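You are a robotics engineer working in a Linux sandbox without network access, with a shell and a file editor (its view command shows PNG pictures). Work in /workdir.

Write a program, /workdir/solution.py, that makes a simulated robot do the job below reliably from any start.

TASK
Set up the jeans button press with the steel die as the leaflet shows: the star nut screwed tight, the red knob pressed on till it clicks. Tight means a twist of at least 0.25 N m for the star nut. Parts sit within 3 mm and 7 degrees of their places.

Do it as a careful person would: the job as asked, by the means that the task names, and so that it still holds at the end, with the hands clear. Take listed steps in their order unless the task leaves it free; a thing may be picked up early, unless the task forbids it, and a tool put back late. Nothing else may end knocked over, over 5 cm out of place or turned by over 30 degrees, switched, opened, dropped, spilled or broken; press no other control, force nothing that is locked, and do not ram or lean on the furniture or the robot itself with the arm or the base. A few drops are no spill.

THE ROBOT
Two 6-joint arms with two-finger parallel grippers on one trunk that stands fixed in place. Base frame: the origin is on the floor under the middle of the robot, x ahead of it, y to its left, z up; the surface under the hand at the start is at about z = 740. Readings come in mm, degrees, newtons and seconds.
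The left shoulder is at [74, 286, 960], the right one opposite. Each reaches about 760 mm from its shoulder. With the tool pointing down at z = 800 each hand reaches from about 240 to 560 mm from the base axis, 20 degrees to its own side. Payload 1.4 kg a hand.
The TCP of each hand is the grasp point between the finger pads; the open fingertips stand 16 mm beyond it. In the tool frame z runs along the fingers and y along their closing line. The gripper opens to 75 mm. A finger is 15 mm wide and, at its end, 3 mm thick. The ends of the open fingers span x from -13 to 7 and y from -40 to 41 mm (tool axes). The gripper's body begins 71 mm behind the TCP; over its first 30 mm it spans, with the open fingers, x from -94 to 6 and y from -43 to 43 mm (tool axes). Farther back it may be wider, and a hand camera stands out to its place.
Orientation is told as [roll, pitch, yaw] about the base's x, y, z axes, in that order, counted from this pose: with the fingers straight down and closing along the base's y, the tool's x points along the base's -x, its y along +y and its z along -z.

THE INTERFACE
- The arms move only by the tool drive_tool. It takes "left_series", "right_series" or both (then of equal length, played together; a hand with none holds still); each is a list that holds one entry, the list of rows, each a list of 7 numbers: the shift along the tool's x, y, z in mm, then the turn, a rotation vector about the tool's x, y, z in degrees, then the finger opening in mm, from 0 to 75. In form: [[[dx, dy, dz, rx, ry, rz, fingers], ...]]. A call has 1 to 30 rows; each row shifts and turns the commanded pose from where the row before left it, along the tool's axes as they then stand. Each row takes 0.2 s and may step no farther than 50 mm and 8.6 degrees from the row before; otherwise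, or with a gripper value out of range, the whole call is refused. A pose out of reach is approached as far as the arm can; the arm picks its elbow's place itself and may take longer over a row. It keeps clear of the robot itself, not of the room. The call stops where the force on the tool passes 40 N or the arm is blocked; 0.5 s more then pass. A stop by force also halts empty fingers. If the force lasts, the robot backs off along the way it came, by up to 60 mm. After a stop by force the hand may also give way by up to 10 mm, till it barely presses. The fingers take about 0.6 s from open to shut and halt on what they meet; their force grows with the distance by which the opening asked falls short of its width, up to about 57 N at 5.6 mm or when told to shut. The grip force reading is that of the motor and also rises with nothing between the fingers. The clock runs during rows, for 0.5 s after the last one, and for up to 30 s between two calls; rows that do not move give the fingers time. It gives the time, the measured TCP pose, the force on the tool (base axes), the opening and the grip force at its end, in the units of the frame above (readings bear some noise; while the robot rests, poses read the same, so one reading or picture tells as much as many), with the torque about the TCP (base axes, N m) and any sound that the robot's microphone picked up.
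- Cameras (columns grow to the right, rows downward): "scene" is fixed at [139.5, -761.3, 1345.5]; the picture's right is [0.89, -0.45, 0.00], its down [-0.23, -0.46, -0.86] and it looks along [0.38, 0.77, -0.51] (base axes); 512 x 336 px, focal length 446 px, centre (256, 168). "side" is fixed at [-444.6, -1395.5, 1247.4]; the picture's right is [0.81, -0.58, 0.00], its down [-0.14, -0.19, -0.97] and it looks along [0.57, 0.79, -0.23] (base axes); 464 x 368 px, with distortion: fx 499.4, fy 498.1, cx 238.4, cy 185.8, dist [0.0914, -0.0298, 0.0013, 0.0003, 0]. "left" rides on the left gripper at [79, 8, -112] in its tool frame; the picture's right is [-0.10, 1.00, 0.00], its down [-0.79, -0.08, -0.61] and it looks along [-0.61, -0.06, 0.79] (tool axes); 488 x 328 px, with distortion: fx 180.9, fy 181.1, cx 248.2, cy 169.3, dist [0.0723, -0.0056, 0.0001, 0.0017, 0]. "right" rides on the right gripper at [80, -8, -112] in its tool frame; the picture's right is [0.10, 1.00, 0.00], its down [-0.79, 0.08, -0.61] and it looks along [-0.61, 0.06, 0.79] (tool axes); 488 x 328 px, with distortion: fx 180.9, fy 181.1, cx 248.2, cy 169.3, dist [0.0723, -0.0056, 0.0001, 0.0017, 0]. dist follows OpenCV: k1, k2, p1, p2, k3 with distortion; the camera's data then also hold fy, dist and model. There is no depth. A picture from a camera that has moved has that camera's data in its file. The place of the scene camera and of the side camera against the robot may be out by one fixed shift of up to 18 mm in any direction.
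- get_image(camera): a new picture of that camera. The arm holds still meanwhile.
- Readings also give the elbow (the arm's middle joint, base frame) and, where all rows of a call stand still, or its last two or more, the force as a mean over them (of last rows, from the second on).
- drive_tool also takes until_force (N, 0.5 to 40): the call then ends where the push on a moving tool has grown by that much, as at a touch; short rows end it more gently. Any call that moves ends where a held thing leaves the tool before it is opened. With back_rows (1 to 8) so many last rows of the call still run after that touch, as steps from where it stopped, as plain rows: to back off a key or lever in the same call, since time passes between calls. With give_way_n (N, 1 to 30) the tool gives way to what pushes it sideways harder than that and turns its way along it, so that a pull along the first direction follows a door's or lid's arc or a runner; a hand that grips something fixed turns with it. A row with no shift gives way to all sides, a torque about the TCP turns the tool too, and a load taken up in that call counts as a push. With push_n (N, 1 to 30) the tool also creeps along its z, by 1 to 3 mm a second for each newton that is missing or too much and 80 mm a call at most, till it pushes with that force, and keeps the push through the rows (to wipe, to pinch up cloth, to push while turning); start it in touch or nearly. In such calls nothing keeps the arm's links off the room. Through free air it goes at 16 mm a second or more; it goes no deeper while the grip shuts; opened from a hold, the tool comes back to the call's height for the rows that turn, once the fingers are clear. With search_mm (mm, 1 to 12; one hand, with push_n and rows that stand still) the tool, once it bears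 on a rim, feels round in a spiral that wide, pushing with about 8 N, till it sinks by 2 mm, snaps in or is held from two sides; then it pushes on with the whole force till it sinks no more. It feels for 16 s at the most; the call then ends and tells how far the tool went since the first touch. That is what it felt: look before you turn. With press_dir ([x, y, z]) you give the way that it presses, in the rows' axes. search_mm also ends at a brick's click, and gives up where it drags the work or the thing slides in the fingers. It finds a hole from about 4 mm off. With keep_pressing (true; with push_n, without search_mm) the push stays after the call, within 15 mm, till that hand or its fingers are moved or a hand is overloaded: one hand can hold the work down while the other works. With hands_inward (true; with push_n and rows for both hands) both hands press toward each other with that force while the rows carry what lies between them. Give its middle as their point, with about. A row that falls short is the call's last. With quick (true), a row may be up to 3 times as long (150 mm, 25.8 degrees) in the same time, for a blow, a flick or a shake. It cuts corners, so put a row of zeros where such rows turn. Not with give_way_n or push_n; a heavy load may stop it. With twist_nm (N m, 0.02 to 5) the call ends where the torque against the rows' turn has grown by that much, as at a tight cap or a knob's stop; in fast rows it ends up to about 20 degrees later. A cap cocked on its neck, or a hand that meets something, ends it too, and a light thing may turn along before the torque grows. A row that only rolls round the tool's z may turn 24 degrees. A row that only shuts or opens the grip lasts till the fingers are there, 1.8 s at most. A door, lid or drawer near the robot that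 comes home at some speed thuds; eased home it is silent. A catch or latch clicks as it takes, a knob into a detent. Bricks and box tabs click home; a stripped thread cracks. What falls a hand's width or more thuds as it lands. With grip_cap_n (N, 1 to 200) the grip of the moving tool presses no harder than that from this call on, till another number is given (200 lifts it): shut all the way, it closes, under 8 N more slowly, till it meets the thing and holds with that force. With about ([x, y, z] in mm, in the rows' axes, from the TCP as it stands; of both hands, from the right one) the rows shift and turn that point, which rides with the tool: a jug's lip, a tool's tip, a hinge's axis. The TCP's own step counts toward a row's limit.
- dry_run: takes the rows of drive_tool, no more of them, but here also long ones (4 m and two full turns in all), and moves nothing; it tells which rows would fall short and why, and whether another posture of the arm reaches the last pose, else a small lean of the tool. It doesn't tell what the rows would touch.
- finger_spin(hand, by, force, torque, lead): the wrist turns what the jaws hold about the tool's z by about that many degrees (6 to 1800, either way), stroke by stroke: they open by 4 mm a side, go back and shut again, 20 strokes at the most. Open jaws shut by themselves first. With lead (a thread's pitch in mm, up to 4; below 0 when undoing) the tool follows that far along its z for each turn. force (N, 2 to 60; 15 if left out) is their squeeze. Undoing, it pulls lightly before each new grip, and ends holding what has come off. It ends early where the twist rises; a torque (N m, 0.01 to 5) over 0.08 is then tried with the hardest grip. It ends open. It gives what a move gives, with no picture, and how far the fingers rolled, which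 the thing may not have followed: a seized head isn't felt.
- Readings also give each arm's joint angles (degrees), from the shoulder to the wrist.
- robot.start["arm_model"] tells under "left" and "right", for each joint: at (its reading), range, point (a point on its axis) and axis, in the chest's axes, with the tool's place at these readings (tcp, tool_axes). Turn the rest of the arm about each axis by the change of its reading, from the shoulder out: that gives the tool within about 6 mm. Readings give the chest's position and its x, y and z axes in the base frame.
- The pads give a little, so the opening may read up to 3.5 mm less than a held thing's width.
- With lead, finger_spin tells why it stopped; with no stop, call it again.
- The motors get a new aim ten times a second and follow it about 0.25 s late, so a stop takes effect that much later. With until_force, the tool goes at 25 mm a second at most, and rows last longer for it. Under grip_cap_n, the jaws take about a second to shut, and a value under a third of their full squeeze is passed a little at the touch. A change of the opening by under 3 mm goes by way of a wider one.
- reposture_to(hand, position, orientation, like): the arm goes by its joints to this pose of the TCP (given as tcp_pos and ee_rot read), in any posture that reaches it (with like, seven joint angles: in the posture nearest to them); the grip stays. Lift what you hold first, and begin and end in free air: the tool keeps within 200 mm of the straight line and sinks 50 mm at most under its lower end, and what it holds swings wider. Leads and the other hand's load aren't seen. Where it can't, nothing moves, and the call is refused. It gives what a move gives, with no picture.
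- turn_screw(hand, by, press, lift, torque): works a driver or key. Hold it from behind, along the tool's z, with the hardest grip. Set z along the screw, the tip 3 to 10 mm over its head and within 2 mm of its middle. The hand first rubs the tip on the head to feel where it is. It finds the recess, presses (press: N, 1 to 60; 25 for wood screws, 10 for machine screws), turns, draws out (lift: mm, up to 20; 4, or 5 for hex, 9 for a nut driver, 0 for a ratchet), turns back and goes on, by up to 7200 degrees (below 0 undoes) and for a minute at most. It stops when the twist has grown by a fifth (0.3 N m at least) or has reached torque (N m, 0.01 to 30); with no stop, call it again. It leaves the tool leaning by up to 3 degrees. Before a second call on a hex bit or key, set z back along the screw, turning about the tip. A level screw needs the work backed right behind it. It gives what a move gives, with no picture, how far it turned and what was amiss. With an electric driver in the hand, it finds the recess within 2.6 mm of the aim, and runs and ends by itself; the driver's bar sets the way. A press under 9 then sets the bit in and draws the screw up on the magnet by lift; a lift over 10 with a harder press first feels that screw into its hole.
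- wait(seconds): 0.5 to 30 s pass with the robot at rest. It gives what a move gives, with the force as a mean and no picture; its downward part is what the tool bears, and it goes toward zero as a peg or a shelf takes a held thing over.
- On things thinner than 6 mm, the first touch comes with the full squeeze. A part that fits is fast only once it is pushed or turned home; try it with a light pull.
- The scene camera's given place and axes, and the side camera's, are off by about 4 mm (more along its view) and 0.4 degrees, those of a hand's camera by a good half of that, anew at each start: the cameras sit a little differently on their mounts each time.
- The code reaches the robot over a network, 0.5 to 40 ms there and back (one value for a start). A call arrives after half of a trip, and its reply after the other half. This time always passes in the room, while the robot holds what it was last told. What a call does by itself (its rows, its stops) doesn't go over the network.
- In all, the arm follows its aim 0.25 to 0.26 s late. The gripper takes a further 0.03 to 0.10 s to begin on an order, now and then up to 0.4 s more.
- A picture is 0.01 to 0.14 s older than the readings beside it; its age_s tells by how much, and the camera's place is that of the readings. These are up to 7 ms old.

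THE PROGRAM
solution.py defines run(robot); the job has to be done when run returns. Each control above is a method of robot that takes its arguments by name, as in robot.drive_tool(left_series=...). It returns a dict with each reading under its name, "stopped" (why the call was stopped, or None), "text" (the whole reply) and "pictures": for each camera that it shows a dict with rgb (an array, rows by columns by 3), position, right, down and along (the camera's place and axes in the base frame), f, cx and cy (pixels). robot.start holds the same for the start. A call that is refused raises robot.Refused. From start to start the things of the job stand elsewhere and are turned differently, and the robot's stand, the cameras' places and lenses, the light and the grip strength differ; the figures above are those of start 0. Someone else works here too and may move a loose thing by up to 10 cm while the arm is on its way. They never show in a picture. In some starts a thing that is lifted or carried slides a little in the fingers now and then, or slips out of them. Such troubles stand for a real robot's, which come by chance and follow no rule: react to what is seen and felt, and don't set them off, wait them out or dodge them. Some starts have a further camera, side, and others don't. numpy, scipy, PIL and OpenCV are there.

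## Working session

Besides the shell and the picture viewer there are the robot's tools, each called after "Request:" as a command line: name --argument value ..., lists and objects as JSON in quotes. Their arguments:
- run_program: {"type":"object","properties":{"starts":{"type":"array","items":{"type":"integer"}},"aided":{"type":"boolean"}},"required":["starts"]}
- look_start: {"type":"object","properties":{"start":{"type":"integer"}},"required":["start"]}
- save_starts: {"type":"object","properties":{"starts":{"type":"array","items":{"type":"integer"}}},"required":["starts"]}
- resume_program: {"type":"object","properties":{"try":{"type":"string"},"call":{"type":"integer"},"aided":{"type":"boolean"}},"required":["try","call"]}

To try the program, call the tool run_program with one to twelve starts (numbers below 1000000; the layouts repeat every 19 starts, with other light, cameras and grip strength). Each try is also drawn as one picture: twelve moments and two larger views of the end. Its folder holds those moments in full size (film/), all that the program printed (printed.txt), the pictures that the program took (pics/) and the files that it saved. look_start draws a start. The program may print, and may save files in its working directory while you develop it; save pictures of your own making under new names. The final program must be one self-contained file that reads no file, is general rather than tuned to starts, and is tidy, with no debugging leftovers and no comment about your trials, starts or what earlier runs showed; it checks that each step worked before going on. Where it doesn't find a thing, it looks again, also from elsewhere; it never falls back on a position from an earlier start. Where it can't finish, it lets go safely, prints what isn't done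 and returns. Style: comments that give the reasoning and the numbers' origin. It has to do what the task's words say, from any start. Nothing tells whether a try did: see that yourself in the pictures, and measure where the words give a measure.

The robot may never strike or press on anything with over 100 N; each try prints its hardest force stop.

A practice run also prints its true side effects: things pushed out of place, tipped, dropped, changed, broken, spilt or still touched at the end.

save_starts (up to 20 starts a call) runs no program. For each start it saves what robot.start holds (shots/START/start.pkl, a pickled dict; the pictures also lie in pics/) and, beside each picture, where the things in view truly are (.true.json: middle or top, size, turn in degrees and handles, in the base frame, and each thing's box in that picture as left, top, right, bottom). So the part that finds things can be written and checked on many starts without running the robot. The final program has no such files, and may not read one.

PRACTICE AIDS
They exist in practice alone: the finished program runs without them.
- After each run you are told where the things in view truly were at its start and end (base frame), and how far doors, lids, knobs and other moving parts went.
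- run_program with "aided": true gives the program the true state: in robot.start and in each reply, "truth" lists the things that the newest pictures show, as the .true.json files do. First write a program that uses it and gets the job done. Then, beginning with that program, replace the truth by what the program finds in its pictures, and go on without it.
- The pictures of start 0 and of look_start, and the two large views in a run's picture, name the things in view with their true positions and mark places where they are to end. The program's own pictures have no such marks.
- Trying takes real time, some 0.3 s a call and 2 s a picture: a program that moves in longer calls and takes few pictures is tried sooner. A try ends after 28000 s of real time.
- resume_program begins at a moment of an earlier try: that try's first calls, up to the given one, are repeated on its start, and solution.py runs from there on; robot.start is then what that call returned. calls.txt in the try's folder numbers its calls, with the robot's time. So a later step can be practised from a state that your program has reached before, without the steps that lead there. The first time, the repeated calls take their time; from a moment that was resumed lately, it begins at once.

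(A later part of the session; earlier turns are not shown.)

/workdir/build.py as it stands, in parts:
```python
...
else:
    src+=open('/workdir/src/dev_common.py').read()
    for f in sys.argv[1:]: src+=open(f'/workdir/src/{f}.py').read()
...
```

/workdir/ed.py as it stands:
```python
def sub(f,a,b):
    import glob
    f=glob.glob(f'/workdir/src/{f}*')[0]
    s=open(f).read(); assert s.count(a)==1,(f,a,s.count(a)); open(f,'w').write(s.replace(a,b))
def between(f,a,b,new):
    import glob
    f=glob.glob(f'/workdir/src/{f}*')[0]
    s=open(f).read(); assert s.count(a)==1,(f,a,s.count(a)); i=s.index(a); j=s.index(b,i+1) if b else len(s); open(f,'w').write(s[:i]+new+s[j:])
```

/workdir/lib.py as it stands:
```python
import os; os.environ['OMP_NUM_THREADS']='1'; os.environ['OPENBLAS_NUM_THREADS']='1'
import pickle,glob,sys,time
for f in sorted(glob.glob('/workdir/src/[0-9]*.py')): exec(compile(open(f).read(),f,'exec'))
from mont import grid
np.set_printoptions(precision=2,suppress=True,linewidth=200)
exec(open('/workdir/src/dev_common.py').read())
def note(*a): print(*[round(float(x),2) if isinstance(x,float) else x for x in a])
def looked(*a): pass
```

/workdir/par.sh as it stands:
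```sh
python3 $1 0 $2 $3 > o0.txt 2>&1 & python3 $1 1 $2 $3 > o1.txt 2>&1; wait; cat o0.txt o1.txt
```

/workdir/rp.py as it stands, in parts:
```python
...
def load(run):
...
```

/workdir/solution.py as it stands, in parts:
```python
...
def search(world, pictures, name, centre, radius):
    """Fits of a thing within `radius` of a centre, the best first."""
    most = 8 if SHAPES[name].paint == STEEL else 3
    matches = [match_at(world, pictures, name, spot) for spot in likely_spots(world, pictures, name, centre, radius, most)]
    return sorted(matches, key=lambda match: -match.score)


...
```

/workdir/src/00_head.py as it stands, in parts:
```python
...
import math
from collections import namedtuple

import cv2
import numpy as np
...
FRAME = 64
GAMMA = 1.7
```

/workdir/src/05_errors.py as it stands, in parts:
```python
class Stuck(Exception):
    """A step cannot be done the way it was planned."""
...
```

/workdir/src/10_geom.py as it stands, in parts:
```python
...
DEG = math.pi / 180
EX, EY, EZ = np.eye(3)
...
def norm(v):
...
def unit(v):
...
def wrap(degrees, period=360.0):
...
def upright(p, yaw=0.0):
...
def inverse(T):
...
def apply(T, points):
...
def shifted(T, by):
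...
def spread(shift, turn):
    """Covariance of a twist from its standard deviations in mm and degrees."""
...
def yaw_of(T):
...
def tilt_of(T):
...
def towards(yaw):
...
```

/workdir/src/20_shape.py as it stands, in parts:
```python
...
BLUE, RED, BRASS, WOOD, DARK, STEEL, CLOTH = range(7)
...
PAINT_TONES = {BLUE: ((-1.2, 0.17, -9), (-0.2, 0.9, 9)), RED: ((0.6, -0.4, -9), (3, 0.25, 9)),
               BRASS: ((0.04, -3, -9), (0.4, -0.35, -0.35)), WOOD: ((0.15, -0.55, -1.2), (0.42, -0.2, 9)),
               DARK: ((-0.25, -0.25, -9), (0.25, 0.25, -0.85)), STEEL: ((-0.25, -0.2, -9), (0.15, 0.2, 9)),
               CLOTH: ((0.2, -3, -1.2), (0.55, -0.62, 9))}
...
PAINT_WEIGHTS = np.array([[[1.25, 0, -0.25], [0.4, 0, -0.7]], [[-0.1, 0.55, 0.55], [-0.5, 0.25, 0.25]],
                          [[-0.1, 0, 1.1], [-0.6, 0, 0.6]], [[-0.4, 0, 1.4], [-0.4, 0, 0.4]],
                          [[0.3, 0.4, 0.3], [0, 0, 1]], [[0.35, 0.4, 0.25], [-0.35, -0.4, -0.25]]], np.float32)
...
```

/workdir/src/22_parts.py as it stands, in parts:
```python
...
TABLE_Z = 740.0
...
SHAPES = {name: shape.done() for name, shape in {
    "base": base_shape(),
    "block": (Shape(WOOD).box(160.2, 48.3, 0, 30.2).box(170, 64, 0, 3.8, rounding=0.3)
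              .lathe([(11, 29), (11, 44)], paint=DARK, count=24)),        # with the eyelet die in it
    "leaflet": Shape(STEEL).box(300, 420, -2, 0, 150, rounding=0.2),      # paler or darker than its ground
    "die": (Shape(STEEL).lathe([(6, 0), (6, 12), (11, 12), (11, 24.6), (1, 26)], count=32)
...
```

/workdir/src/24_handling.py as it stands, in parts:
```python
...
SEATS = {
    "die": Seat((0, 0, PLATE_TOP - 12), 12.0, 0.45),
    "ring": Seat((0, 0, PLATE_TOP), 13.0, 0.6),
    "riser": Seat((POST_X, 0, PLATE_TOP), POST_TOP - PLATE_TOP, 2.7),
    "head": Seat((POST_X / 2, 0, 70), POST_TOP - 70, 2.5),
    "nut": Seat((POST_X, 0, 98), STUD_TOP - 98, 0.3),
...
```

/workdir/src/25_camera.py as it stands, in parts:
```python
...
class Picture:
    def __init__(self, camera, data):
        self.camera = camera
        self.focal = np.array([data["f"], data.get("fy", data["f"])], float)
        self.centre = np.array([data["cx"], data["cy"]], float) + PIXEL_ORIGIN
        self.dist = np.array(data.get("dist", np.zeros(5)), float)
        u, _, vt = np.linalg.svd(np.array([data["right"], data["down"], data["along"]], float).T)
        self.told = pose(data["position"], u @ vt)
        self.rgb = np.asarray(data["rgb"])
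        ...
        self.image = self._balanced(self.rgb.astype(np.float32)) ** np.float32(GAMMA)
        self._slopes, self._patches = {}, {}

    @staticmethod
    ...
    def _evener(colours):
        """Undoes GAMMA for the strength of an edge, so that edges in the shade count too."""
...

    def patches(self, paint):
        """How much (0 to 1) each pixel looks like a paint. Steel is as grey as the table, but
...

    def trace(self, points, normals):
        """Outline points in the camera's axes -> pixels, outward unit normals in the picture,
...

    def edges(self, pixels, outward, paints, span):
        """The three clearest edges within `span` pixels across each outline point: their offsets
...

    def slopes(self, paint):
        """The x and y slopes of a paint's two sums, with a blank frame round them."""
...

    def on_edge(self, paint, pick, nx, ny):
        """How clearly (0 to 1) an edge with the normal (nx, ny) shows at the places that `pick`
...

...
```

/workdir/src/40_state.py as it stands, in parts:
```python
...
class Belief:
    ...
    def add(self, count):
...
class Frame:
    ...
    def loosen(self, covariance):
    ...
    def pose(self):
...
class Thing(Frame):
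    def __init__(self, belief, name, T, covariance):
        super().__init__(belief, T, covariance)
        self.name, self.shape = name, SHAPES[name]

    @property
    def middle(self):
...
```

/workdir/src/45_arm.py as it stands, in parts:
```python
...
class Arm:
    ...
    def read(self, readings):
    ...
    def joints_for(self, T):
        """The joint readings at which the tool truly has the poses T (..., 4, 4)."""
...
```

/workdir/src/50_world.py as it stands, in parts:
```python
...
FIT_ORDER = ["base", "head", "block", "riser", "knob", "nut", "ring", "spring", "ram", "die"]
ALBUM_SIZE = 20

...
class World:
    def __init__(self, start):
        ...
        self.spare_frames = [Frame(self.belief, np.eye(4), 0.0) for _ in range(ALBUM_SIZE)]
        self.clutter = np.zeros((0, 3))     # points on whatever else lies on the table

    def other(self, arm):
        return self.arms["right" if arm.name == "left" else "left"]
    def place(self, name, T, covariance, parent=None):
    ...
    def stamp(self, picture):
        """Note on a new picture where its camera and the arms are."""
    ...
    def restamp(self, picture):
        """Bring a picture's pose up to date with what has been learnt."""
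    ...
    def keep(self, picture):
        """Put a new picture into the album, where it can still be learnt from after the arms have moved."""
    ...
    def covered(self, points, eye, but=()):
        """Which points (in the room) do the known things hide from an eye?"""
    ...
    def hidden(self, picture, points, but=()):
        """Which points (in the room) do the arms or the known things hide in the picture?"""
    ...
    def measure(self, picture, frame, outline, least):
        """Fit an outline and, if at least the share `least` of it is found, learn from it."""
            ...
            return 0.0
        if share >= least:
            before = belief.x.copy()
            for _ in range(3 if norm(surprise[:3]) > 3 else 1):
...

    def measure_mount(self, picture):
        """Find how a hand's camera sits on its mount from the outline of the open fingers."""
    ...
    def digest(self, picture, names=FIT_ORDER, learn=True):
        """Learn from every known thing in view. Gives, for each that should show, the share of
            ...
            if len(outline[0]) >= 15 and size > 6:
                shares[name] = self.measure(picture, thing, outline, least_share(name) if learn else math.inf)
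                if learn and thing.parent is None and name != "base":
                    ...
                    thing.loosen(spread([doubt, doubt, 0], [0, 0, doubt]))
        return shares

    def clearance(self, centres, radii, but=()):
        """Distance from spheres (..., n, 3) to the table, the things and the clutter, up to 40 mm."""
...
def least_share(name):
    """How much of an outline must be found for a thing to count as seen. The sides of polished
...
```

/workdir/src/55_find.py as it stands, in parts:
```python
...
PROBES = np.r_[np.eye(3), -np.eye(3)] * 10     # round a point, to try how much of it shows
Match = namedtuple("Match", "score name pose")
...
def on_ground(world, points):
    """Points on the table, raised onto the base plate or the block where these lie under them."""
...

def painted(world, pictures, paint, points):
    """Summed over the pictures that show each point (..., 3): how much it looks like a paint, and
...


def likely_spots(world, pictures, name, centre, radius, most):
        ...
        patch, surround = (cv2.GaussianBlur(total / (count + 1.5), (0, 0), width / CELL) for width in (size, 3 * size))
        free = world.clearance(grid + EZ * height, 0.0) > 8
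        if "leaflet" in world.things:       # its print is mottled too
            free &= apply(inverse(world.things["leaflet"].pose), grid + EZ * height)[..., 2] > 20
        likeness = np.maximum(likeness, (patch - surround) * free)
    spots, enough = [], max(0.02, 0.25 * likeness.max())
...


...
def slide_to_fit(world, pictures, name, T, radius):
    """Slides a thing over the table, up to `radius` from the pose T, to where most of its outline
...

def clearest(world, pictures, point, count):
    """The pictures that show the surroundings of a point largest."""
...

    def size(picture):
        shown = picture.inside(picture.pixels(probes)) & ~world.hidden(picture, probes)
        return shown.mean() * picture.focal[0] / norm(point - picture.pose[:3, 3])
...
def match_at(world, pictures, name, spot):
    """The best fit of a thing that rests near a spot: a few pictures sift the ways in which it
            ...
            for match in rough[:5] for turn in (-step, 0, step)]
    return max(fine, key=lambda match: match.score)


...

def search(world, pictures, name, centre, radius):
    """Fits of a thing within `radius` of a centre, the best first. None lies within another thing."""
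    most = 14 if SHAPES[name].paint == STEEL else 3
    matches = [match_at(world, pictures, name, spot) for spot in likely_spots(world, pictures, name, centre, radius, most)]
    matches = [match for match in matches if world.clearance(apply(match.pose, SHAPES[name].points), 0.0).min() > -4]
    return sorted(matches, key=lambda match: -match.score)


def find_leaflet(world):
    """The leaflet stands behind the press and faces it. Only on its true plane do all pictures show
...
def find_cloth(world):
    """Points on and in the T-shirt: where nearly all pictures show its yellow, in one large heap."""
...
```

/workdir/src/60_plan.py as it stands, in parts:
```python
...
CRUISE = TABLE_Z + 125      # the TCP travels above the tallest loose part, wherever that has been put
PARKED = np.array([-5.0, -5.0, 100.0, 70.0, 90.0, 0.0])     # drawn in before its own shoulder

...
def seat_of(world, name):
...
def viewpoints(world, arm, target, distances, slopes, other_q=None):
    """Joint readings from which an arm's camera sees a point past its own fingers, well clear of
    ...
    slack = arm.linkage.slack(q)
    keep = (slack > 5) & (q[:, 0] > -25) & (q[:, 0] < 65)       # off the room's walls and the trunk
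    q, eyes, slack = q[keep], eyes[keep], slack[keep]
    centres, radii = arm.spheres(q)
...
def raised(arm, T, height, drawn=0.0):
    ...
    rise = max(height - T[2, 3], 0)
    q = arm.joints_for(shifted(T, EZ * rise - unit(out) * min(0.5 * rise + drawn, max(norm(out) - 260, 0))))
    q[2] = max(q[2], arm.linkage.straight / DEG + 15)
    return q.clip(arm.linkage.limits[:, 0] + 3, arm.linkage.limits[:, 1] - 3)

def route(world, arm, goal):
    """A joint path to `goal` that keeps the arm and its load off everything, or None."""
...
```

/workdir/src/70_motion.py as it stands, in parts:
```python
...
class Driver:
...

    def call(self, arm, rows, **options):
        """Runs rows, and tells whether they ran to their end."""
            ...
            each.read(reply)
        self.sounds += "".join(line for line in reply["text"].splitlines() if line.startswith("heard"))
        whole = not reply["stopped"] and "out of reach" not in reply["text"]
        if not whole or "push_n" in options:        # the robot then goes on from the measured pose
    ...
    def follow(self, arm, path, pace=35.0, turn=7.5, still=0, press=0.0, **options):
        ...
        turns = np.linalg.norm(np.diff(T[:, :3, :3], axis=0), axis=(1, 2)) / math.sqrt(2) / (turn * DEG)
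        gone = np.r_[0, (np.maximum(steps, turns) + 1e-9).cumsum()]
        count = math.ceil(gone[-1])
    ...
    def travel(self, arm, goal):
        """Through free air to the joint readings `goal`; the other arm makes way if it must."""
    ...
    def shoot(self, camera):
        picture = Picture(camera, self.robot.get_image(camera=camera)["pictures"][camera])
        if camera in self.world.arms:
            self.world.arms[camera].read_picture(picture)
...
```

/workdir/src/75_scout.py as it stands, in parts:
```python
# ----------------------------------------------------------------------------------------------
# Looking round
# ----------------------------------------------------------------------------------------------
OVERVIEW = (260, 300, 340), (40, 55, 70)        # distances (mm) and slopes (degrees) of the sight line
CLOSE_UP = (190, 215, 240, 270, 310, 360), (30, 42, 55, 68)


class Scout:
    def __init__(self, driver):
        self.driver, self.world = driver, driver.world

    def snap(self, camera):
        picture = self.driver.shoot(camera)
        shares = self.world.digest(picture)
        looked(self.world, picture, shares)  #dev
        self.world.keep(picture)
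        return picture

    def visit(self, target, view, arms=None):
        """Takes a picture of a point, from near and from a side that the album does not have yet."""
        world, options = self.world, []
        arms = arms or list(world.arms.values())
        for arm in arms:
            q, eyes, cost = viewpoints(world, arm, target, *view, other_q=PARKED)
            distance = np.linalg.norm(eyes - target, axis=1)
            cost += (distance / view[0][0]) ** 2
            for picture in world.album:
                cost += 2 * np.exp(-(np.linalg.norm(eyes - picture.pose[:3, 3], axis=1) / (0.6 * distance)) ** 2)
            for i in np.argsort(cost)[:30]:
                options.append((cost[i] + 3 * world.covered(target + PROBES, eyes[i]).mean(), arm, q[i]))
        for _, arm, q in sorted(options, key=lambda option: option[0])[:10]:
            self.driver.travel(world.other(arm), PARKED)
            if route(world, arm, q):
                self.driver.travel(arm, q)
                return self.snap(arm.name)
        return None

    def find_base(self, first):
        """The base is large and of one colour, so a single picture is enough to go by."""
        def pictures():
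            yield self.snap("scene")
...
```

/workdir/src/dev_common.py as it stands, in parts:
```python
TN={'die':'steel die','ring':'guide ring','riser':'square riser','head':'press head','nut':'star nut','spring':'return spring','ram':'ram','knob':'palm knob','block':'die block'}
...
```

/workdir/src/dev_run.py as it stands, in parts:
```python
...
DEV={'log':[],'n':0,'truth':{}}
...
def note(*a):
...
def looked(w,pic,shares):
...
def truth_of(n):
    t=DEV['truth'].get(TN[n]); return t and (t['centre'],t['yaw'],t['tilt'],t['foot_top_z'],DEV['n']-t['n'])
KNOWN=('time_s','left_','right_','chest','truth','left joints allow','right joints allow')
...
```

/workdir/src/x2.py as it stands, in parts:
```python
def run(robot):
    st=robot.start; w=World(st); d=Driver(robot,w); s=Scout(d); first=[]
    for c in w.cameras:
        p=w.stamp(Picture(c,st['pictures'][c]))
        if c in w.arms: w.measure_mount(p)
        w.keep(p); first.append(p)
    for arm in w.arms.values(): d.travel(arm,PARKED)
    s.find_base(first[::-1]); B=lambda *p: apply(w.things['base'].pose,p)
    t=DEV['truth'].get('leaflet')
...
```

```bash
cd /workdir; python3 - <<'E'
from ed import *
between('55','        if name == "spring":        # its turns','        if len(points) >= 15:\n            into, thin','')
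E
cat > t19.py <<'E'
exec(open('rp.py').read())
for run in sorted(glob.glob('runs/011_*'))[int(sys.argv[1])::2]:
    L,T=load(run); st=L[0]; w=World(st); t0=time.time()
    for c in ('scene','left','right'):
        p=w.stamp(Picture(c,st['pictures'][c]))
        if c in w.arms: w.measure_mount(p)
        w.keep(p)
    m=search(w,w.album[:1],'base',(450,0),600)[0]; w.place('base',m.pose,spread([30,30,.05],[.02,.02,5])); sh=[w.digest(p).get('base',-1) for p in w.album]
    f=find_leaflet(w); P,_=pickle.load(open(run+'/leaf.pkl','rb')); e=apply(inverse(upright(P[:3,3],yaw_of(P))),f.pose[:3,3])
    print(run[-2:],round(m.score,2),np.array(sh),round(f.score,2),e,round(yaw_of(f.pose)-yaw_of(P),1),apply(inverse(w.things['base'].pose),P[:3,3]),round(time.time()-t0))
E
sh par.sh t19.py
```

```text
19 0.55 [0.87 0.73 0.78] 0.29 [  4.17 128.79   0.  ] -17.1 [ 184.83 -123.21   -0.  ] 4
21 0.54 [0.78 0.71 0.82] 0.6 [-12.22   6.11   0.  ] 0.5 [235.79 -83.76  -0.  ] 3
23 0.58 [ 0.84  0.71 -1.  ] 0.58 [ 3.05 18.35  0.  ] 0.0 [257.57  40.47  -0.  ] 3
28 0.59 [0.87 0.84 0.88] 0.53 [10.44 13.25  0.  ] 2.6 [219.19 103.6   -0.  ] 3
30 0.6 [0.89 0.86 0.8 ] 0.47 [-21.78  19.82   0.  ] 1.8 [241.37  84.68  -0.  ] 3
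34 0.64 [0.87 0.79 0.84] 0.39 [73.53 83.41  0.  ] 8.6 [230.23  37.35  -0.  ] 3
20 0.5 [ 0.84  0.77 -1.  ] 0.61 [6.39 4.28 0.  ] -0.5 [242.04   2.94  -0.  ] 3
22 0.54 [0.78 0.82 0.88] 0.3 [ 77.31 130.62   0.  ] -22.1 [224.16 -91.55  -0.  ] 4
25 0.61 [0.84 0.91 0.9 ] 0.55 [ 6.26 65.05  0.  ] -4.4 [236.83  56.5   -0.  ] 3
29 0.54 [0.86 0.73 0.88] 0.57 [-3.33  9.69  0.  ] 0.0 [211.39 -71.93  -0.  ] 3
31 0.61 [0.88 0.72 0.92] 0.52 [ 6.34 37.61  0.  ] -0.1 [216.03  48.27   0.  ] 4
35 0.64 [0.85 0.75 0.83] 0.28 [ -0.74 141.95   0.  ] -32.1 [251.89 -91.46  -0.  ] 4
```

```bash
cd /workdir; python3 - <<'E'
from ed import *
sub('00','from collections import namedtuple\n','from collections import namedtuple\nfrom functools import lru_cache\n')
sub('25','''        self._slopes, self._patches = {}, {}
''','''        self.learnt = set()     # the things that have been measured in it
''')
between('25','    def patches(self, paint):','    def trace(','''    @lru_cache(maxsize=100)
    def patches(self, paint):
        """How much (0 to 1) each pixel looks like a paint. Steel is as grey as the table, but
        mottled in both directions, which neither the table nor a straight edge is."""
        colours = self.image ** (1 / GAMMA) + 0.03
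        r, g, b, mean = np.log([*np.moveaxis(colours, 2, 0), colours.mean(2)])
        patches = cv2.inRange(np.dstack([r - g, b - g, mean]), *np.array(PAINT_TONES[paint], float)) / np.float32(255)
        if paint == STEEL:
            mottle = np.sqrt(cv2.cornerMinEigenVal(np.log(colours.mean(2) + 0.3), 7).clip(0))
            patches *= mottle ** 2 / (mottle ** 2 + 0.04 ** 2)
        return cv2.GaussianBlur(patches, (0, 0), 1.0)

''')
between('25','    def slopes(self, paint):','    def on_edge(','''    @lru_cache(maxsize=50)
    def slopes(self, paint):
        """The x and y slopes of a paint's two sums, with a blank frame round them."""
        smooth = cv2.GaussianBlur(self.image, (0, 0), 0.6)
        evener = self._evener(cv2.GaussianBlur(self.image, (0, 0), 1.0))
        return [[np.pad(cv2.Sobel(smooth @ weights, -1, *order, scale=0.125) * evener, FRAME)
                 for order in ((1, 0), (0, 1))] for weights in PAINT_WEIGHTS[paint]]

''')
sub('50','ALBUM_SIZE = 20','ALBUM_SIZE = 40')
sub('50','''        self.clutter = np.zeros((0, 3))     # points on whatever else lies on the table
''','''        self.clutter = np.zeros((0, 3))     # points on whatever else lies on the table
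        self.floor = np.zeros((1, 3))       # the sides of a polygon that is known to be table
''')
sub('50','''        if share >= least:
            before''','''        if norm(surprise[3:]) > 3 * DEG and isinstance(frame, Thing) and frame.name == "base":
            least = max(least, 0.55)        # the base cannot turn, so this would upset the arm's offsets
        if share >= least:
            before''')
between('50','''                shares[name] = self.measure(picture, thing, outline, least_share''','        return shares','''                share = self.measure(picture, thing, outline, least_share(name) if learn else math.inf)
                shares[name] = share
                if learn and share >= least_share(name):
                    picture.learnt.add(name)
                if learn and thing.parent is None and name != "base":
                    # A loose thing creeps a little, and a poor fit may mean that its place is wrong.
                    doubt = 0.1 if share >= least_share(name) else 0.8
                    thing.loosen(spread([doubt, doubt, 0], [0, 0, doubt]))
                    thing.misses = 0 if share >= least_share(name) else thing.misses + (share < 0.6 * least_share(name))
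''')
sub('40','''        self.name, self.shape = name, SHAPES[name]
''','''        self.name, self.shape = name, SHAPES[name]
        self.misses = 0     # pictures that should have shown it since the last one that did
''')
# finder
sub('55','''        free = world.clearance(grid + EZ * height, 0.0) > 8
        if "leaflet" in world.things:       # its print is mottled too
            free &= apply(inverse(world.things["leaflet"].pose), grid + EZ * height)[..., 2] > 20
''','''        free = (world.clearance(grid + EZ * height, 0.0) > 8) & within_reach(world, grid)
        if "leaflet" in world.things:       # its print is mottled too
            own = apply(inverse(world.things["leaflet"].pose), grid + EZ * height)
            free &= (own[..., 2] > 20) | (np.abs(own[..., 1]) > SHAPES["leaflet"].high[1] + 20)
''')
sub('55','''def painted(''','''def within_reach(world, points):
    """Which points lie past the robot's own shelf and no farther out than a level hand gets?"""
    away = np.min([np.linalg.norm(points - arm.linkage.foot, axis=-1) for arm in world.arms.values()], 0)
    return (points[..., 0] > 170) & (away < 790)


def painted(''')
sub('55','''    return max(fine, key=lambda match: match.score)
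''','''    best = max(fine, key=lambda match: match.score)
    # The spring's plain outline also fits the die's head fairly well.
    return best._replace(score=best.score * (0.9 if name == "spring" else 1.0))
''')
sub('55','''    matches = [match for match in matches if world.clearance(apply(match.pose, SHAPES[name].points), 0.0).min() > -4]
    return sorted(matches, key=lambda match: -match.score)
''','''    return sorted((match for match in matches if has_room(world, match)), key=lambda match: -match.score)
''')
sub('55','''def search(world''','''def has_room(world, match):
    """A fit that lies partly within another thing has only borrowed that thing's edges."""
    return (world.clearance(apply(match.pose, SHAPES[match.name].points), 0.0) < -1).mean() < 0.1


def search(world''')
sub('55',' the best first. None lies within another thing."""',' the best first."""')
# plan
sub('60','''    keep = (slack > 5) & (q[:, 0] > -25) & (q[:, 0] < 65)       # off the room's walls and the trunk
''','''    keep = (slack > 5) & (q[:, 2] > BENT) & (q[:, 0] > -25) & (q[:, 0] < 65)       # off the walls and the trunk
''')
sub('60','''PARKED = np''','''BENT = 45.0         # with a straighter elbow than this reading, the arm falls behind in fast moves
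PARKED = np''')
between('60','''    q = arm.joints_for(shifted(T, EZ * rise - unit(out)''','''    return q.clip(''','''    back = np.minimum(drawn + 0.3 * rise + np.arange(0, 200, 5), max(norm(out) - 260, 0))
    q = arm.joints_for(shifted(T, EZ * rise - np.outer(back, unit(out))))
    q = q[q[:, 2].clip(None, BENT).argmax()]
    q[2] = max(q[2], BENT)
''')
sub('70','''        gone = np.r_[0, (np.maximum(steps, turns) + 1e-9).cumsum()]''','''        bends = np.abs(np.diff(q[:, 2])) / np.where(q[1:, 2] < BENT, 4, 20)
        gone = np.r_[0, (np.max([steps, turns, bends], 0) + 1e-9).cumsum()]''')
sub('70','''        self.sounds += "".join(line for line in reply["text"].splitlines() if line.startswith("heard"))
''','''        self.listen(reply)
''')
sub('70','''    def call(self, arm''','''    def listen(self, reply):
        self.sounds += "".join(line for line in reply["text"].splitlines() if line.startswith("heard"))

    def call(self, arm''')
sub('70','''        picture = Picture(camera, self.robot.get_image(camera=camera)["pictures"][camera])
''','''        reply = self.robot.get_image(camera=camera)
        self.listen(reply)
        picture = Picture(camera, reply["pictures"][camera])
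''')
open('/workdir/src/75_scout.py','w').write('''# ----------------------------------------------------------------------------------------------
# Looking round
# ----------------------------------------------------------------------------------------------
OVERVIEW = (260, 300, 340), (40, 55, 70)        # distances (mm) and slopes (degrees) of the sight line
CLOSE_UP = (190, 215, 240, 270, 310, 360), (30, 42, 55, 68)
# With two close-ups among the pictures, right fits score 0.48 to 0.75 and wrong ones mostly under 0.42.
FAIR, SURE = 0.43, 0.52


class Scout:
    def __init__(self, driver):
        self.driver, self.world = driver, driver.world
        self.rounds = 0

    def snap(self, camera):
        picture = self.driver.shoot(camera)
        picture.shares = self.world.digest(picture)
        looked(self.world, picture, picture.shares)  #dev
        self.world.keep(picture)
        return picture

    def visit(self, target, view, arms=None, but=()):
        """Takes a picture of a point, from near and from a side that the album does not have yet."""
        world, options = self.world, []
        for arm in arms or world.arms.values():
            q, eyes, cost = viewpoints(world, arm, target, *view, other_q=PARKED)
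            distance = np.linalg.norm(eyes - target, axis=1)
            cost += (distance / view[0][0]) ** 2
            for picture in world.album:
                cost += 2 * np.exp(-(np.linalg.norm(eyes - picture.pose[:3, 3], axis=1) / (0.6 * distance)) ** 2)
            for i in np.argsort(cost)[:30]:
                options.append((cost[i] + 3 * world.covered(target + PROBES, eyes[i], but).mean(), arm, q[i]))
        for _, arm, q in sorted(options, key=lambda option: option[0])[:10]:
            self.driver.travel(world.other(arm), PARKED)
            if route(world, arm, q):
                arm.jaws = 75.0     # the camera looks through between the fingers
                self.driver.travel(arm, q)
                return self.snap(arm.name)
        return None

    def look_round(self, centre, radius):
        """Pictures of a round area, aimed at other points each time."""
        self.rounds += 1
        count = round(radius / 60)
        for k in range(count):
            x, y, _ = centre + 0.55 * radius * towards(360 * k / count + 37 * self.rounds)
            self.visit(np.array([max(x, 270), y, TABLE_Z + 15]), OVERVIEW)

    def adopt(self, match, doubt=spread([3, 3, 0.05], [0.02, 0.02, 3])):
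        """Takes a fit for true, and measures the thing in the pictures that show it best."""
        thing = self.world.place(match.name, match.pose, doubt)
        for picture in clearest(self.world, self.world.album, thing.middle, 6, [match.name]):
            self.world.digest(picture, [match.name])
        thing.misses = 0
        note("FOUND", match.name, match.score, thing.middle, tilt_of(thing.pose), yaw_of(thing.pose), truth_of(match.name))  #dev

    def find_base(self):
        """The base is large and of one colour, so a single picture is enough to go by."""
        def pictures():
            yield from list(self.world.album)
            for y in (0, 250, -250):
                yield self.visit(np.array([420.0, y, TABLE_Z]), OVERVIEW)
                yield self.snap("scene")

        for picture in filter(None, pictures()):
            matches = search(self.world, [picture], "base", (450, 0), 600)
            if matches and matches[0].score > FAIR:
                self.world.place("base", matches[0].pose, spread([30, 30, 0.05], [0.02, 0.02, 5]))
                self.world.digest(picture)
                return
        raise Stuck("the press is not to be seen")

    def review(self):
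        """Measures in the album's pictures what was not known yet when they were taken, and drops
        those that disagree with the rest."""
        world = self.world
        for picture in list(world.album):
            shares = world.digest(picture, [name for name in FIT_ORDER if name not in picture.learnt])
            if "base" in shares and not picture.learnt:
                note("DROPPED picture", picture.camera, shares)  #dev
                world.album.remove(picture)
        for picture in world.album:
            world.restamp(picture)

    def note_leaflet(self):
        self.world.things.pop("leaflet", None)
        match = find_leaflet(self.world)
        note("leaflet", match.score, match.pose[:3, 3], yaw_of(match.pose))  #dev
        if match.score > FAIR:
            self.world.place("leaflet", match.pose, spread(1, 1))

    def survey(self, start):
        """Finds the base, learns both arms' errors from views of it, and then finds all the rest."""
        world = self.world
        for camera in ("scene", "left", "right"):
            picture = world.stamp(Picture(camera, start["pictures"][camera]))
            if camera in world.arms:
                world.measure_mount(picture)
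            world.keep(picture)
        self.find_base()
        self.review()
        press = world.things["base"].middle - EZ * 20
        for arm in world.arms.values():
            for _ in range(2):
                self.visit(press, OVERVIEW, [arm])
        self.review()
        self.note_leaflet()
        self.look_round(press, 360)
        self.review()
        self.note_leaflet()
        world.clutter = find_cloth(world)
        missing = [name for name in FIT_ORDER[1:] if not self.pick_out(name, press, 400)]
        if missing:
            self.look_round(press, 480)
            for name in missing:
                self.pick_out(name, press, 560)
        feet = [apply(thing.pose, thing.shape.points) for name, thing in world.things.items() if name != "leaflet"]
        world.floor = ConvexHull(np.concatenate(feet)[:, :2]).equations

    def pick_out(self, name, centre, radius):
        """Searches the album for a thing, and looks closely at the best fits before believing one."""
        world, shape, best = self.world, SHAPES[name], Match(FAIR, name, None)
        rivals = [other for other in SEATS if other != name and other not in world.things
                  and SHAPES[other].paint == shape.paint]
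        for match in search(world, world.album, name, centre, radius)[:5]:
            if best.score > SURE or match.score < best.score - 0.15:
                break
            middle = apply(match.pose, shape.middle)
            for picture in (clearest(world, world.album, middle, 2) + [None])[:2]:
                if name != "block" and (picture is None or norm(picture.pose[:3, 3] - middle) > 235):
                    self.visit(middle, CLOSE_UP)
            spot = on_ground(world, np.array([[*middle[:2], TABLE_Z]]))[0]
            first = match.score  #dev
            match, *others = (match_at(world, world.album, each, spot) for each in [name] + rivals)
            note("try", name, first, match.score, [round(m.score, 2) for m in others], middle)  #dev
            if has_room(world, match) and all(match.score > other.score for other in [best] + others):
                best = match
        if best.pose is not None:
            self.adopt(best)
        return best.pose is not None

    def pick_out_in_seat(self, name):
        """Has a part fallen into its seat, wholly or partly?"""
        world, seat = self.world, seat_of(self.world, name)
        top = apply(seat, EZ * SHAPES[name].height)
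        for _ in range(2):
            self.visit(top, CLOSE_UP)
        pictures = clearest(world, world.album, top, 5)
        best = max((slide_to_fit(world, pictures, name, seat @ upright(EZ * height, turn), 2)
                    for height in np.arange(0, SEATS[name].stroke + 1, 1.5)
                    for turn in (range(0, 60, 10) if name == "nut" else [0])), key=lambda match: match.score)
        note("in seat?", name, best.score, best.pose[:3, 3] - seat[:3, 3])  #dev
        if best.score > FAIR:
            self.adopt(best, spread(1.5, 3))
        return best.score > FAIR

    def find(self, name):
        """Looks for a thing afresh: first round where it was last seen, then all over the table."""
        world = self.world
        lost, press = world.things.pop(name, None), world.things["base"].middle
        world.album.clear()
        for centre, radius in [(lost.middle, 180)] * bool(lost) + [(press, 400), (press, 560)]:
            self.look_round(centre, radius)
            self.snap("scene")
            if self.pick_out(name, centre, radius):
                return
            if lost and radius < 200 and norm((centre - press)[:2]) < 60 and self.pick_out_in_seat(name):
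                return
        raise Stuck(f"the {name} is nowhere to be seen")


'''.replace("[(lost.middle, 180)] * bool(lost) +","([(lost.middle, 180)] if lost else []) +"))
sub('55','def clearest(world, pictures, point, count):','def clearest(world, pictures, point, count, but=()):')
sub('55','~world.hidden(picture, probes)','~world.hidden(picture, probes, but)')
sub('dev_common',"t=DEV['truth'].get(TN[n]);","t=DEV['truth'].get(TN.get(n));")
open('/workdir/src/x2.py','w').write('''def run(robot):
    w=World(robot.start); d=Driver(robot,w); s=Scout(d); s.survey(robot.start)
    for n in TN:
        t=DEV['truth'].get(TN[n])
        if n not in w.things: note('RESULT',n,'MISSING',t and t['centre'])
        elif t:
            T=w.things[n].pose; note('RESULT',n,round(norm(w.things[n].middle-t['centre'])),round(tilt_of(T)),t['tilt'],round(wrap(yaw_of(T)-90-t['yaw'])) if n=='head' else '')
''')
E
python3 build.py x2
```

```text
2128 lines
Traceback (most recent call last):
  File "<stdin>", line 283, in <module>
  File "/workdir/ed.py", line 4, in sub
    s=open(f).read(); assert s.count(a)==1,(f,a,s.count(a)); open(f,'w').write(s.replace(a,b))
                             ^^^^^^^^^^^^^
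AssertionError: ('/workdir/src/dev_common.py', "t=DEV['truth'].get(TN[n]);", 0)
```

Request:
run_program --starts '[0,1,9,10,11,12,15,4]' --aided true

```text
start 0: the program ran to its end; ended at 4 s after 2 calls; force stops 0; side effects: none; picture: runs/013_start0/film.png
truly, at the start (base frame, mm): steel die middle [489.0, -72.0, 753.0], turned -69.0 degrees; guide ring middle [391.0, -61.0, 749.0], turned -36.0 degrees; square riser middle [575.0, 102.0, 765.0], turned -31.0 degrees; press head middle [358.0, 78.0, 754.0], turned -141.0 degrees; return spring middle [346.0, -170.0, 754.0], turned -78.0 degrees; ram middle [455.0, -171.0, 787.0], turned -143.0 degrees; star nut middle [317.0, -236.0, 750.0], turned -116.0 degrees; palm knob middle [316.0, -66.0, 756.0], turned -134.0 degrees; eyelet die middle [506.0, -196.0, 771.0], turned -84.0 degrees; die block middle [506.0, -196.0, 755.0], turned -84.0 degrees; yellow t-shirt middle [406.0, -387.0, 761.0], its own corners (two of the hem, then the upper outer ends) [[339.0, -349.0, 742.0], [456.0, -472.0, 742.0], [464.0, -439.0, 780.0], [356.0, -282.0, 741.0]], the middle of its top edge [503.0, -406.0, 744.0], 24% lying open
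truly, at the end (base frame, mm): steel die middle [489.0, -72.0, 753.0], turned -69.0 degrees; guide ring middle [391.0, -61.0, 749.0], turned -36.0 degrees; square riser middle [575.0, 102.0, 765.0], turned -31.0 degrees; press head middle [358.0, 78.0, 754.0], turned -141.0 degrees; return spring middle [346.0, -170.0, 754.0], turned -78.0 degrees; ram middle [455.0, -171.0, 787.0], turned -143.0 degrees; star nut middle [317.0, -236.0, 750.0], turned -116.0 degrees; palm knob middle [316.0, -66.0, 756.0], turned -134.0 degrees; yellow t-shirt middle [406.0, -387.0, 761.0], its own corners (two of the hem, then the upper outer ends) [[339.0, -349.0, 742.0], [456.0, -472.0, 742.0], [464.0, -439.0, 780.0], [356.0, -282.0, 741.0]], the middle of its top edge [503.0, -406.0, 744.0], 24% lying open; eyelet die middle [506.0, -196.0, 771.0], turned -84.0 degrees; die block middle [506.0, -196.0, 755.0], turned -84.0 degrees
CRASH ); B=lambda *p: apply(w.things['base'].pose,p)
    ~~~~~~~~~~~^^^^^^^^^^^^^
TypeError: Scout.find_base() takes 1 positional argument but 2 were given

start 1: the program ran to its end; ended at 3 s after 2 calls; force stops 0; side effects: none; picture: runs/013_start1/film.png
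truly, at the start (base frame, mm): steel die middle [499.0, 414.0, 753.0], turned -114.0 degrees; guide ring middle [575.0, 388.0, 749.0], turned 46.0 degrees; square riser middle [395.0, 539.0, 765.0], turned 162.0 degrees; press head middle [251.0, 413.0, 754.0], turned 93.0 degrees; return spring middle [439.0, 75.0, 754.0], turned 11.0 degrees; ram middle [414.0, 159.0, 783.0], turned 150.0 degrees; star nut middle [316.0, 253.0, 750.0], turned 137.0 degrees; palm knob middle [411.0, 459.0, 756.0], turned 42.0 degrees; eyelet die middle [527.0, 223.0, 771.0], turned -45.0 degrees; die block middle [527.0, 223.0, 755.0], turned -45.0 degrees; yellow t-shirt middle [631.0, 14.0, 761.0], its own corners (two of the hem, then the upper outer ends) [[558.0, -7.0, 742.0], [726.0, -11.0, 742.0], [709.0, 18.0, 780.0], [521.0, 52.0, 741.0]], the middle of its top edge [713.0, 69.0, 744.0], 24% lying open; leaflet middle [633.0, 572.0, 873.0], turned -36.0 degrees
truly, at the end (base frame, mm): steel die middle [499.0, 414.0, 753.0], turned -114.0 degrees; guide ring middle [575.0, 388.0, 749.0], turned 46.0 degrees; square riser middle [395.0, 539.0, 765.0], turned 162.0 degrees; press head middle [251.0, 413.0, 754.0], turned 93.0 degrees; return spring middle [439.0, 75.0, 754.0], turned 11.0 degrees; ram middle [414.0, 159.0, 783.0], turned 150.0 degrees; star nut middle [316.0, 253.0, 750.0], turned 137.0 degrees; palm knob middle [411.0, 459.0, 756.0], turned 42.0 degrees; eyelet die middle [527.0, 223.0, 771.0], turned -45.0 degrees; die block middle [527.0, 223.0, 755.0], turned -45.0 degrees; leaflet middle [633.0, 572.0, 873.0], turned -36.0 degrees
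CRASH ); B=lambda *p: apply(w.things['base'].pose,p)
    ~~~~~~~~~~~^^^^^^^^^^^^^
TypeError: Scout.find_base() takes 1 positional argument but 2 were given

start 9: the program ran to its end; ended at 4 s after 2 calls; force stops 0; side effects: none; picture: runs/013_start9/film.png
truly, at the start (base frame, mm): steel die middle [496.0, -121.0, 753.0], turned -107.0 degrees; guide ring middle [353.0, -84.0, 749.0], turned 15.0 degrees; square riser middle [484.0, 188.0, 765.0], turned 95.0 degrees; press head middle [387.0, 181.0, 754.0], turned -146.0 degrees; return spring middle [461.0, 80.0, 754.0], turned -33.0 degrees; ram middle [592.0, 62.0, 783.0], turned 83.0 degrees; star nut middle [378.0, -2.0, 750.0], turned 13.0 degrees; palm knob middle [286.0, -104.0, 756.0], turned -46.0 degrees; eyelet die middle [480.0, -165.0, 771.0], turned -90.0 degrees; die block middle [480.0, -165.0, 755.0], turned -90.0 degrees; yellow t-shirt middle [406.0, -387.0, 761.0], its own corners (two of the hem, then the upper outer ends) [[339.0, -349.0, 742.0], [456.0, -472.0, 742.0], [464.0, -439.0, 780.0], [356.0, -282.0, 741.0]], the middle of its top edge [503.0, -406.0, 744.0], 24% lying open
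truly, at the end (base frame, mm): steel die middle [496.0, -121.0, 753.0], turned -107.0 degrees; guide ring middle [353.0, -84.0, 749.0], turned 15.0 degrees; square riser middle [484.0, 188.0, 765.0], turned 95.0 degrees; press head middle [387.0, 181.0, 754.0], turned -146.0 degrees; return spring middle [461.0, 80.0, 754.0], turned -33.0 degrees; ram middle [592.0, 62.0, 783.0], turned 83.0 degrees; star nut middle [378.0, -2.0, 750.0], turned 13.0 degrees; palm knob middle [286.0, -104.0, 756.0], turned -46.0 degrees; yellow t-shirt middle [406.0, -387.0, 761.0], its own corners (two of the hem, then the upper outer ends) [[339.0, -349.0, 742.0], [456.0, -472.0, 742.0], [464.0, -439.0, 780.0], [356.0, -282.0, 741.0]], the middle of its top edge [503.0, -406.0, 744.0], 24% lying open; eyelet die middle [480.0, -165.0, 771.0], turned -90.0 degrees; die block middle [480.0, -165.0, 755.0], turned -90.0 degrees
CRASH ); B=lambda *p: apply(w.things['base'].pose,p)
    ~~~~~~~~~~~^^^^^^^^^^^^^
TypeError: Scout.find_base() takes 1 positional argument but 2 were given

start 10: the program ran to its end; ended at 4 s after 2 calls; force stops 0; side effects: none; picture: runs/013_start10/film.png
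truly, at the start (base frame, mm): steel die middle [473.0, 76.0, 773.0], turned -13.0 degrees; guide ring middle [327.0, 309.0, 749.0], turned -138.0 degrees; square riser middle [424.0, 213.0, 765.0], turned -132.0 degrees; press head middle [564.0, 216.0, 754.0], turned 112.0 degrees; return spring middle [636.0, 290.0, 754.0], turned 16.0 degrees; ram middle [333.0, -113.0, 783.0], turned 168.0 degrees; star nut middle [503.0, 335.0, 750.0], turned 75.0 degrees; palm knob middle [496.0, 6.0, 756.0], turned 169.0 degrees; eyelet die middle [480.0, -65.0, 771.0], turned -90.0 degrees; die block middle [480.0, -65.0, 755.0], turned -90.0 degrees; yellow t-shirt middle [406.0, -287.0, 761.0], its own corners (two of the hem, then the upper outer ends) [[339.0, -249.0, 742.0], [456.0, -372.0, 742.0], [464.0, -339.0, 780.0], [356.0, -182.0, 741.0]], the middle of its top edge [503.0, -306.0, 744.0], 24% lying open
truly, at the end (base frame, mm): steel die middle [473.0, 76.0, 773.0], turned -13.0 degrees; guide ring middle [327.0, 309.0, 749.0], turned -138.0 degrees; square riser middle [424.0, 213.0, 765.0], turned -132.0 degrees; press head middle [564.0, 216.0, 754.0], turned 112.0 degrees; return spring middle [636.0, 290.0, 754.0], turned 16.0 degrees; ram middle [333.0, -113.0, 783.0], turned 168.0 degrees; star nut middle [503.0, 335.0, 750.0], turned 75.0 degrees; palm knob middle [496.0, 6.0, 756.0], turned 169.0 degrees; yellow t-shirt middle [406.0, -287.0, 761.0], its own corners (two of the hem, then the upper outer ends) [[339.0, -249.0, 742.0], [456.0, -372.0, 742.0], [464.0, -339.0, 780.0], [356.0, -182.0, 741.0]], the middle of its top edge [503.0, -306.0, 744.0], 24% lying open; eyelet die middle [480.0, -65.0, 771.0], turned -90.0 degrees; die block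 middle [480.0, -65.0, 755.0], turned -90.0 degrees
CRASH ); B=lambda *p: apply(w.things['base'].pose,p)
    ~~~~~~~~~~~^^^^^^^^^^^^^
TypeError: Scout.find_base() takes 1 positional argument but 2 were given

start 11: the program ran to its end; ended at 4 s after 2 calls; force stops 0; side effects: none; picture: runs/013_start11/film.png
truly, at the start (base frame, mm): steel die middle [452.0, -31.0, 773.0], turned -49.0 degrees; guide ring middle [519.0, -249.0, 749.0], turned -124.0 degrees; square riser middle [504.0, 113.0, 765.0], turned 174.0 degrees; press head middle [415.0, 178.0, 754.0], turned -79.0 degrees; return spring middle [432.0, 69.0, 754.0], turned 25.0 degrees; ram middle [594.0, 70.0, 783.0], turned 111.0 degrees; star nut middle [333.0, 71.0, 750.0], turned 63.0 degrees; palm knob middle [310.0, -53.0, 756.0], turned 119.0 degrees; eyelet die middle [430.0, -165.0, 771.0], turned -90.0 degrees; die block middle [430.0, -165.0, 755.0], turned -90.0 degrees; yellow t-shirt middle [356.0, -387.0, 761.0], its own corners (two of the hem, then the upper outer ends) [[289.0, -349.0, 742.0], [406.0, -472.0, 742.0], [414.0, -439.0, 780.0], [306.0, -282.0, 741.0]], the middle of its top edge [453.0, -406.0, 744.0], 24% lying open
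truly, at the end (base frame, mm): steel die middle [452.0, -31.0, 773.0], turned -49.0 degrees; guide ring middle [519.0, -249.0, 749.0], turned -124.0 degrees; square riser middle [504.0, 113.0, 765.0], turned 174.0 degrees; press head middle [415.0, 178.0, 754.0], turned -79.0 degrees; return spring middle [432.0, 69.0, 754.0], turned 25.0 degrees; ram middle [594.0, 70.0, 783.0], turned 111.0 degrees; star nut middle [333.0, 71.0, 750.0], turned 63.0 degrees; palm knob middle [310.0, -53.0, 756.0], turned 119.0 degrees; yellow t-shirt middle [356.0, -387.0, 761.0], its own corners (two of the hem, then the upper outer ends) [[289.0, -349.0, 742.0], [406.0, -472.0, 742.0], [414.0, -439.0, 780.0], [306.0, -282.0, 741.0]], the middle of its top edge [453.0, -406.0, 744.0], 24% lying open; eyelet die middle [430.0, -165.0, 771.0], turned -90.0 degrees; die block middle [430.0, -165.0, 755.0], turned -90.0 degrees
CRASH ); B=lambda *p: apply(w.things['base'].pose,p)
    ~~~~~~~~~~~^^^^^^^^^^^^^
TypeError: Scout.find_base() takes 1 positional argument but 2 were given

start 12: the program ran to its end; ended at 4 s after 2 calls; force stops 0; side effects: none; picture: runs/013_start12/film.png
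truly, at the start (base frame, mm): steel die middle [579.0, -50.0, 751.0], turned 87.0 degrees; guide ring middle [308.0, 30.0, 749.0], turned 138.0 degrees; square riser middle [470.0, 211.0, 765.0], turned 133.0 degrees; press head middle [440.0, 103.0, 754.0], turned -5.0 degrees; return spring middle [548.0, -178.0, 754.0], turned 85.0 degrees; ram middle [315.0, -245.0, 783.0], turned -68.0 degrees; star nut middle [283.0, -134.0, 750.0], turned -11.0 degrees; palm knob middle [529.0, -271.0, 756.0], turned -89.0 degrees; yellow t-shirt middle [356.0, -387.0, 761.0], its own corners (two of the hem, then the upper outer ends) [[289.0, -349.0, 742.0], [406.0, -472.0, 742.0], [414.0, -439.0, 780.0], [306.0, -282.0, 741.0]], the middle of its top edge [453.0, -406.0, 744.0], 24% lying open; eyelet die middle [430.0, -165.0, 771.0], turned -90.0 degrees; die block middle [430.0, -165.0, 755.0], turned -90.0 degrees
truly, at the end (base frame, mm): steel die middle [579.0, -50.0, 751.0], turned 87.0 degrees; guide ring middle [308.0, 30.0, 749.0], turned 138.0 degrees; square riser middle [470.0, 211.0, 765.0], turned 133.0 degrees; press head middle [440.0, 103.0, 754.0], turned -5.0 degrees; return spring middle [548.0, -178.0, 754.0], turned 85.0 degrees; ram middle [315.0, -245.0, 783.0], turned -68.0 degrees; star nut middle [283.0, -134.0, 750.0], turned -11.0 degrees; palm knob middle [529.0, -271.0, 756.0], turned -89.0 degrees; yellow t-shirt middle [356.0, -387.0, 761.0], its own corners (two of the hem, then the upper outer ends) [[289.0, -349.0, 742.0], [406.0, -472.0, 742.0], [414.0, -439.0, 780.0], [306.0, -282.0, 741.0]], the middle of its top edge [453.0, -406.0, 744.0], 24% lying open; eyelet die middle [430.0, -165.0, 771.0], turned -90.0 degrees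; die block middle [430.0, -165.0, 755.0], turned -90.0 degrees
CRASH ); B=lambda *p: apply(w.things['base'].pose,p)
    ~~~~~~~~~~~^^^^^^^^^^^^^
TypeError: Scout.find_base() takes 1 positional argument but 2 were given

start 15: the program ran to its end; ended at 4 s after 2 calls; force stops 0; side effects: none; picture: runs/013_start15/film.png
truly, at the start (base frame, mm): steel die middle [555.0, 172.0, 753.0], turned -159.0 degrees; guide ring middle [453.0, 284.0, 749.0], turned 16.0 degrees; square riser middle [610.0, 51.0, 765.0], turned -131.0 degrees; press head middle [339.0, -7.0, 754.0], turned 111.0 degrees; return spring middle [551.0, -178.0, 754.0], turned 66.0 degrees; ram middle [416.0, -198.0, 783.0], turned 147.0 degrees; star nut middle [560.0, 239.0, 750.0], turned 139.0 degrees; palm knob middle [402.0, 160.0, 756.0], turned -26.0 degrees; eyelet die middle [480.0, -115.0, 771.0], turned -90.0 degrees; die block middle [480.0, -115.0, 755.0], turned -90.0 degrees; yellow t-shirt middle [406.0, -336.0, 761.0], its own corners (two of the hem, then the upper outer ends) [[339.0, -299.0, 742.0], [456.0, -421.0, 742.0], [464.0, -389.0, 780.0], [356.0, -232.0, 741.0]], the middle of its top edge [503.0, -355.0, 744.0], 24% lying open
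truly, at the end (base frame, mm): steel die middle [555.0, 172.0, 753.0], turned -159.0 degrees; guide ring middle [453.0, 284.0, 749.0], turned 16.0 degrees; square riser middle [610.0, 51.0, 765.0], turned -131.0 degrees; press head middle [339.0, -7.0, 754.0], turned 111.0 degrees; return spring middle [551.0, -178.0, 754.0], turned 66.0 degrees; ram middle [416.0, -198.0, 783.0], turned 147.0 degrees; star nut middle [560.0, 239.0, 750.0], turned 139.0 degrees; palm knob middle [402.0, 160.0, 756.0], turned -26.0 degrees; yellow t-shirt middle [406.0, -336.0, 761.0], its own corners (two of the hem, then the upper outer ends) [[339.0, -299.0, 742.0], [456.0, -421.0, 742.0], [464.0, -389.0, 780.0], [356.0, -232.0, 741.0]], the middle of its top edge [503.0, -355.0, 744.0], 24% lying open; eyelet die middle [480.0, -115.0, 771.0], turned -90.0 degrees; die block middle [480.0, -115.0, 755.0], turned -90.0 degrees
CRASH ); B=lambda *p: apply(w.things['base'].pose,p)
    ~~~~~~~~~~~^^^^^^^^^^^^^
TypeError: Scout.find_base() takes 1 positional argument but 2 were given

start 4: the program ran to its end; ended at 3 s after 2 calls; force stops 0; side effects: none; picture: runs/013_start4/film.png
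truly, at the start (base frame, mm): steel die middle [511.0, 288.0, 753.0], turned 134.0 degrees; guide ring middle [278.0, 128.0, 749.0], turned -97.0 degrees; square riser middle [311.0, 455.0, 765.0], turned -85.0 degrees; press head middle [217.0, 202.0, 754.0], turned 92.0 degrees; return spring middle [388.0, 433.0, 754.0], turned -177.0 degrees; ram middle [395.0, 187.0, 783.0], turned 48.0 degrees; star nut middle [249.0, 353.0, 750.0], turned 75.0 degrees; palm knob middle [340.0, 87.0, 756.0], turned -175.0 degrees; yellow t-shirt middle [561.0, -57.0, 761.0], its own corners (two of the hem, then the upper outer ends) [[487.0, -78.0, 742.0], [656.0, -82.0, 742.0], [638.0, -53.0, 780.0], [451.0, -18.0, 741.0]], the middle of its top edge [643.0, -1.0, 744.0], 24% lying open; eyelet die middle [456.0, 152.0, 771.0], turned -45.0 degrees; die block middle [456.0, 152.0, 755.0], turned -45.0 degrees; leaflet middle [565.0, 518.0, 873.0], turned -44.0 degrees
truly, at the end (base frame, mm): steel die middle [511.0, 288.0, 753.0], turned 134.0 degrees; guide ring middle [278.0, 128.0, 749.0], turned -97.0 degrees; square riser middle [311.0, 455.0, 765.0], turned -85.0 degrees; press head middle [217.0, 202.0, 754.0], turned 92.0 degrees; return spring middle [388.0, 433.0, 754.0], turned -177.0 degrees; ram middle [395.0, 187.0, 783.0], turned 48.0 degrees; star nut middle [249.0, 353.0, 750.0], turned 75.0 degrees; palm knob middle [340.0, 87.0, 756.0], turned -175.0 degrees; eyelet die middle [456.0, 152.0, 771.0], turned -45.0 degrees; die block middle [456.0, 152.0, 755.0], turned -45.0 degrees; leaflet middle [565.0, 518.0, 873.0], turned -44.0 degrees; yellow t-shirt middle [561.0, -57.0, 761.0], its own corners (two of the hem, then the upper outer ends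) [[487.0, -78.0, 742.0], [656.0, -82.0, 742.0], [638.0, -53.0, 780.0], [451.0, -18.0, 741.0]], the middle of its top edge [643.0, -1.0, 744.0], 24% lying open
CRASH ); B=lambda *p: apply(w.things['base'].pose,p)
    ~~~~~~~~~~~^^^^^^^^^^^^^
TypeError: Scout.find_base() takes 1 positional argument but 2 were given
```

```bash
cd /workdir; for r in runs/013_*; do echo $r $(grep -h RESULT $r/notes.txt | cut -d' ' -f3- | tr '\n' '|') $(tail -1 $r/notes.txt); grep -h "DROPPED\|Trace\|Error" $r/notes.txt; done
```

```text
runs/013_start0 [2] cpu 0 calls 2
[2] Traceback (most recent call last):
TypeError: Scout.find_base() takes 1 positional argument but 2 were given
runs/013_start1 [2] cpu 0 calls 2
[2] Traceback (most recent call last):
TypeError: Scout.find_base() takes 1 positional argument but 2 were given
runs/013_start10 [2] cpu 0 calls 2
[2] Traceback (most recent call last):
TypeError: Scout.find_base() takes 1 positional argument but 2 were given
runs/013_start11 [2] cpu 0 calls 2
[2] Traceback (most recent call last):
TypeError: Scout.find_base() takes 1 positional argument but 2 were given
runs/013_start12 [2] cpu 0 calls 2
[2] Traceback (most recent call last):
TypeError: Scout.find_base() takes 1 positional argument but 2 were given
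runs/013_start15 [2] cpu 0 calls 2
[2] Traceback (most recent call last):
TypeError: Scout.find_base() takes 1 positional argument but 2 were given
runs/013_start4 [2] cpu 0 calls 2
[2] Traceback (most recent call last):
TypeError: Scout.find_base() takes 1 positional argument but 2 were given
runs/013_start9 [2] cpu 0 calls 2
[2] Traceback (most recent call last):
TypeError: Scout.find_base() takes 1 positional argument but 2 were given
```

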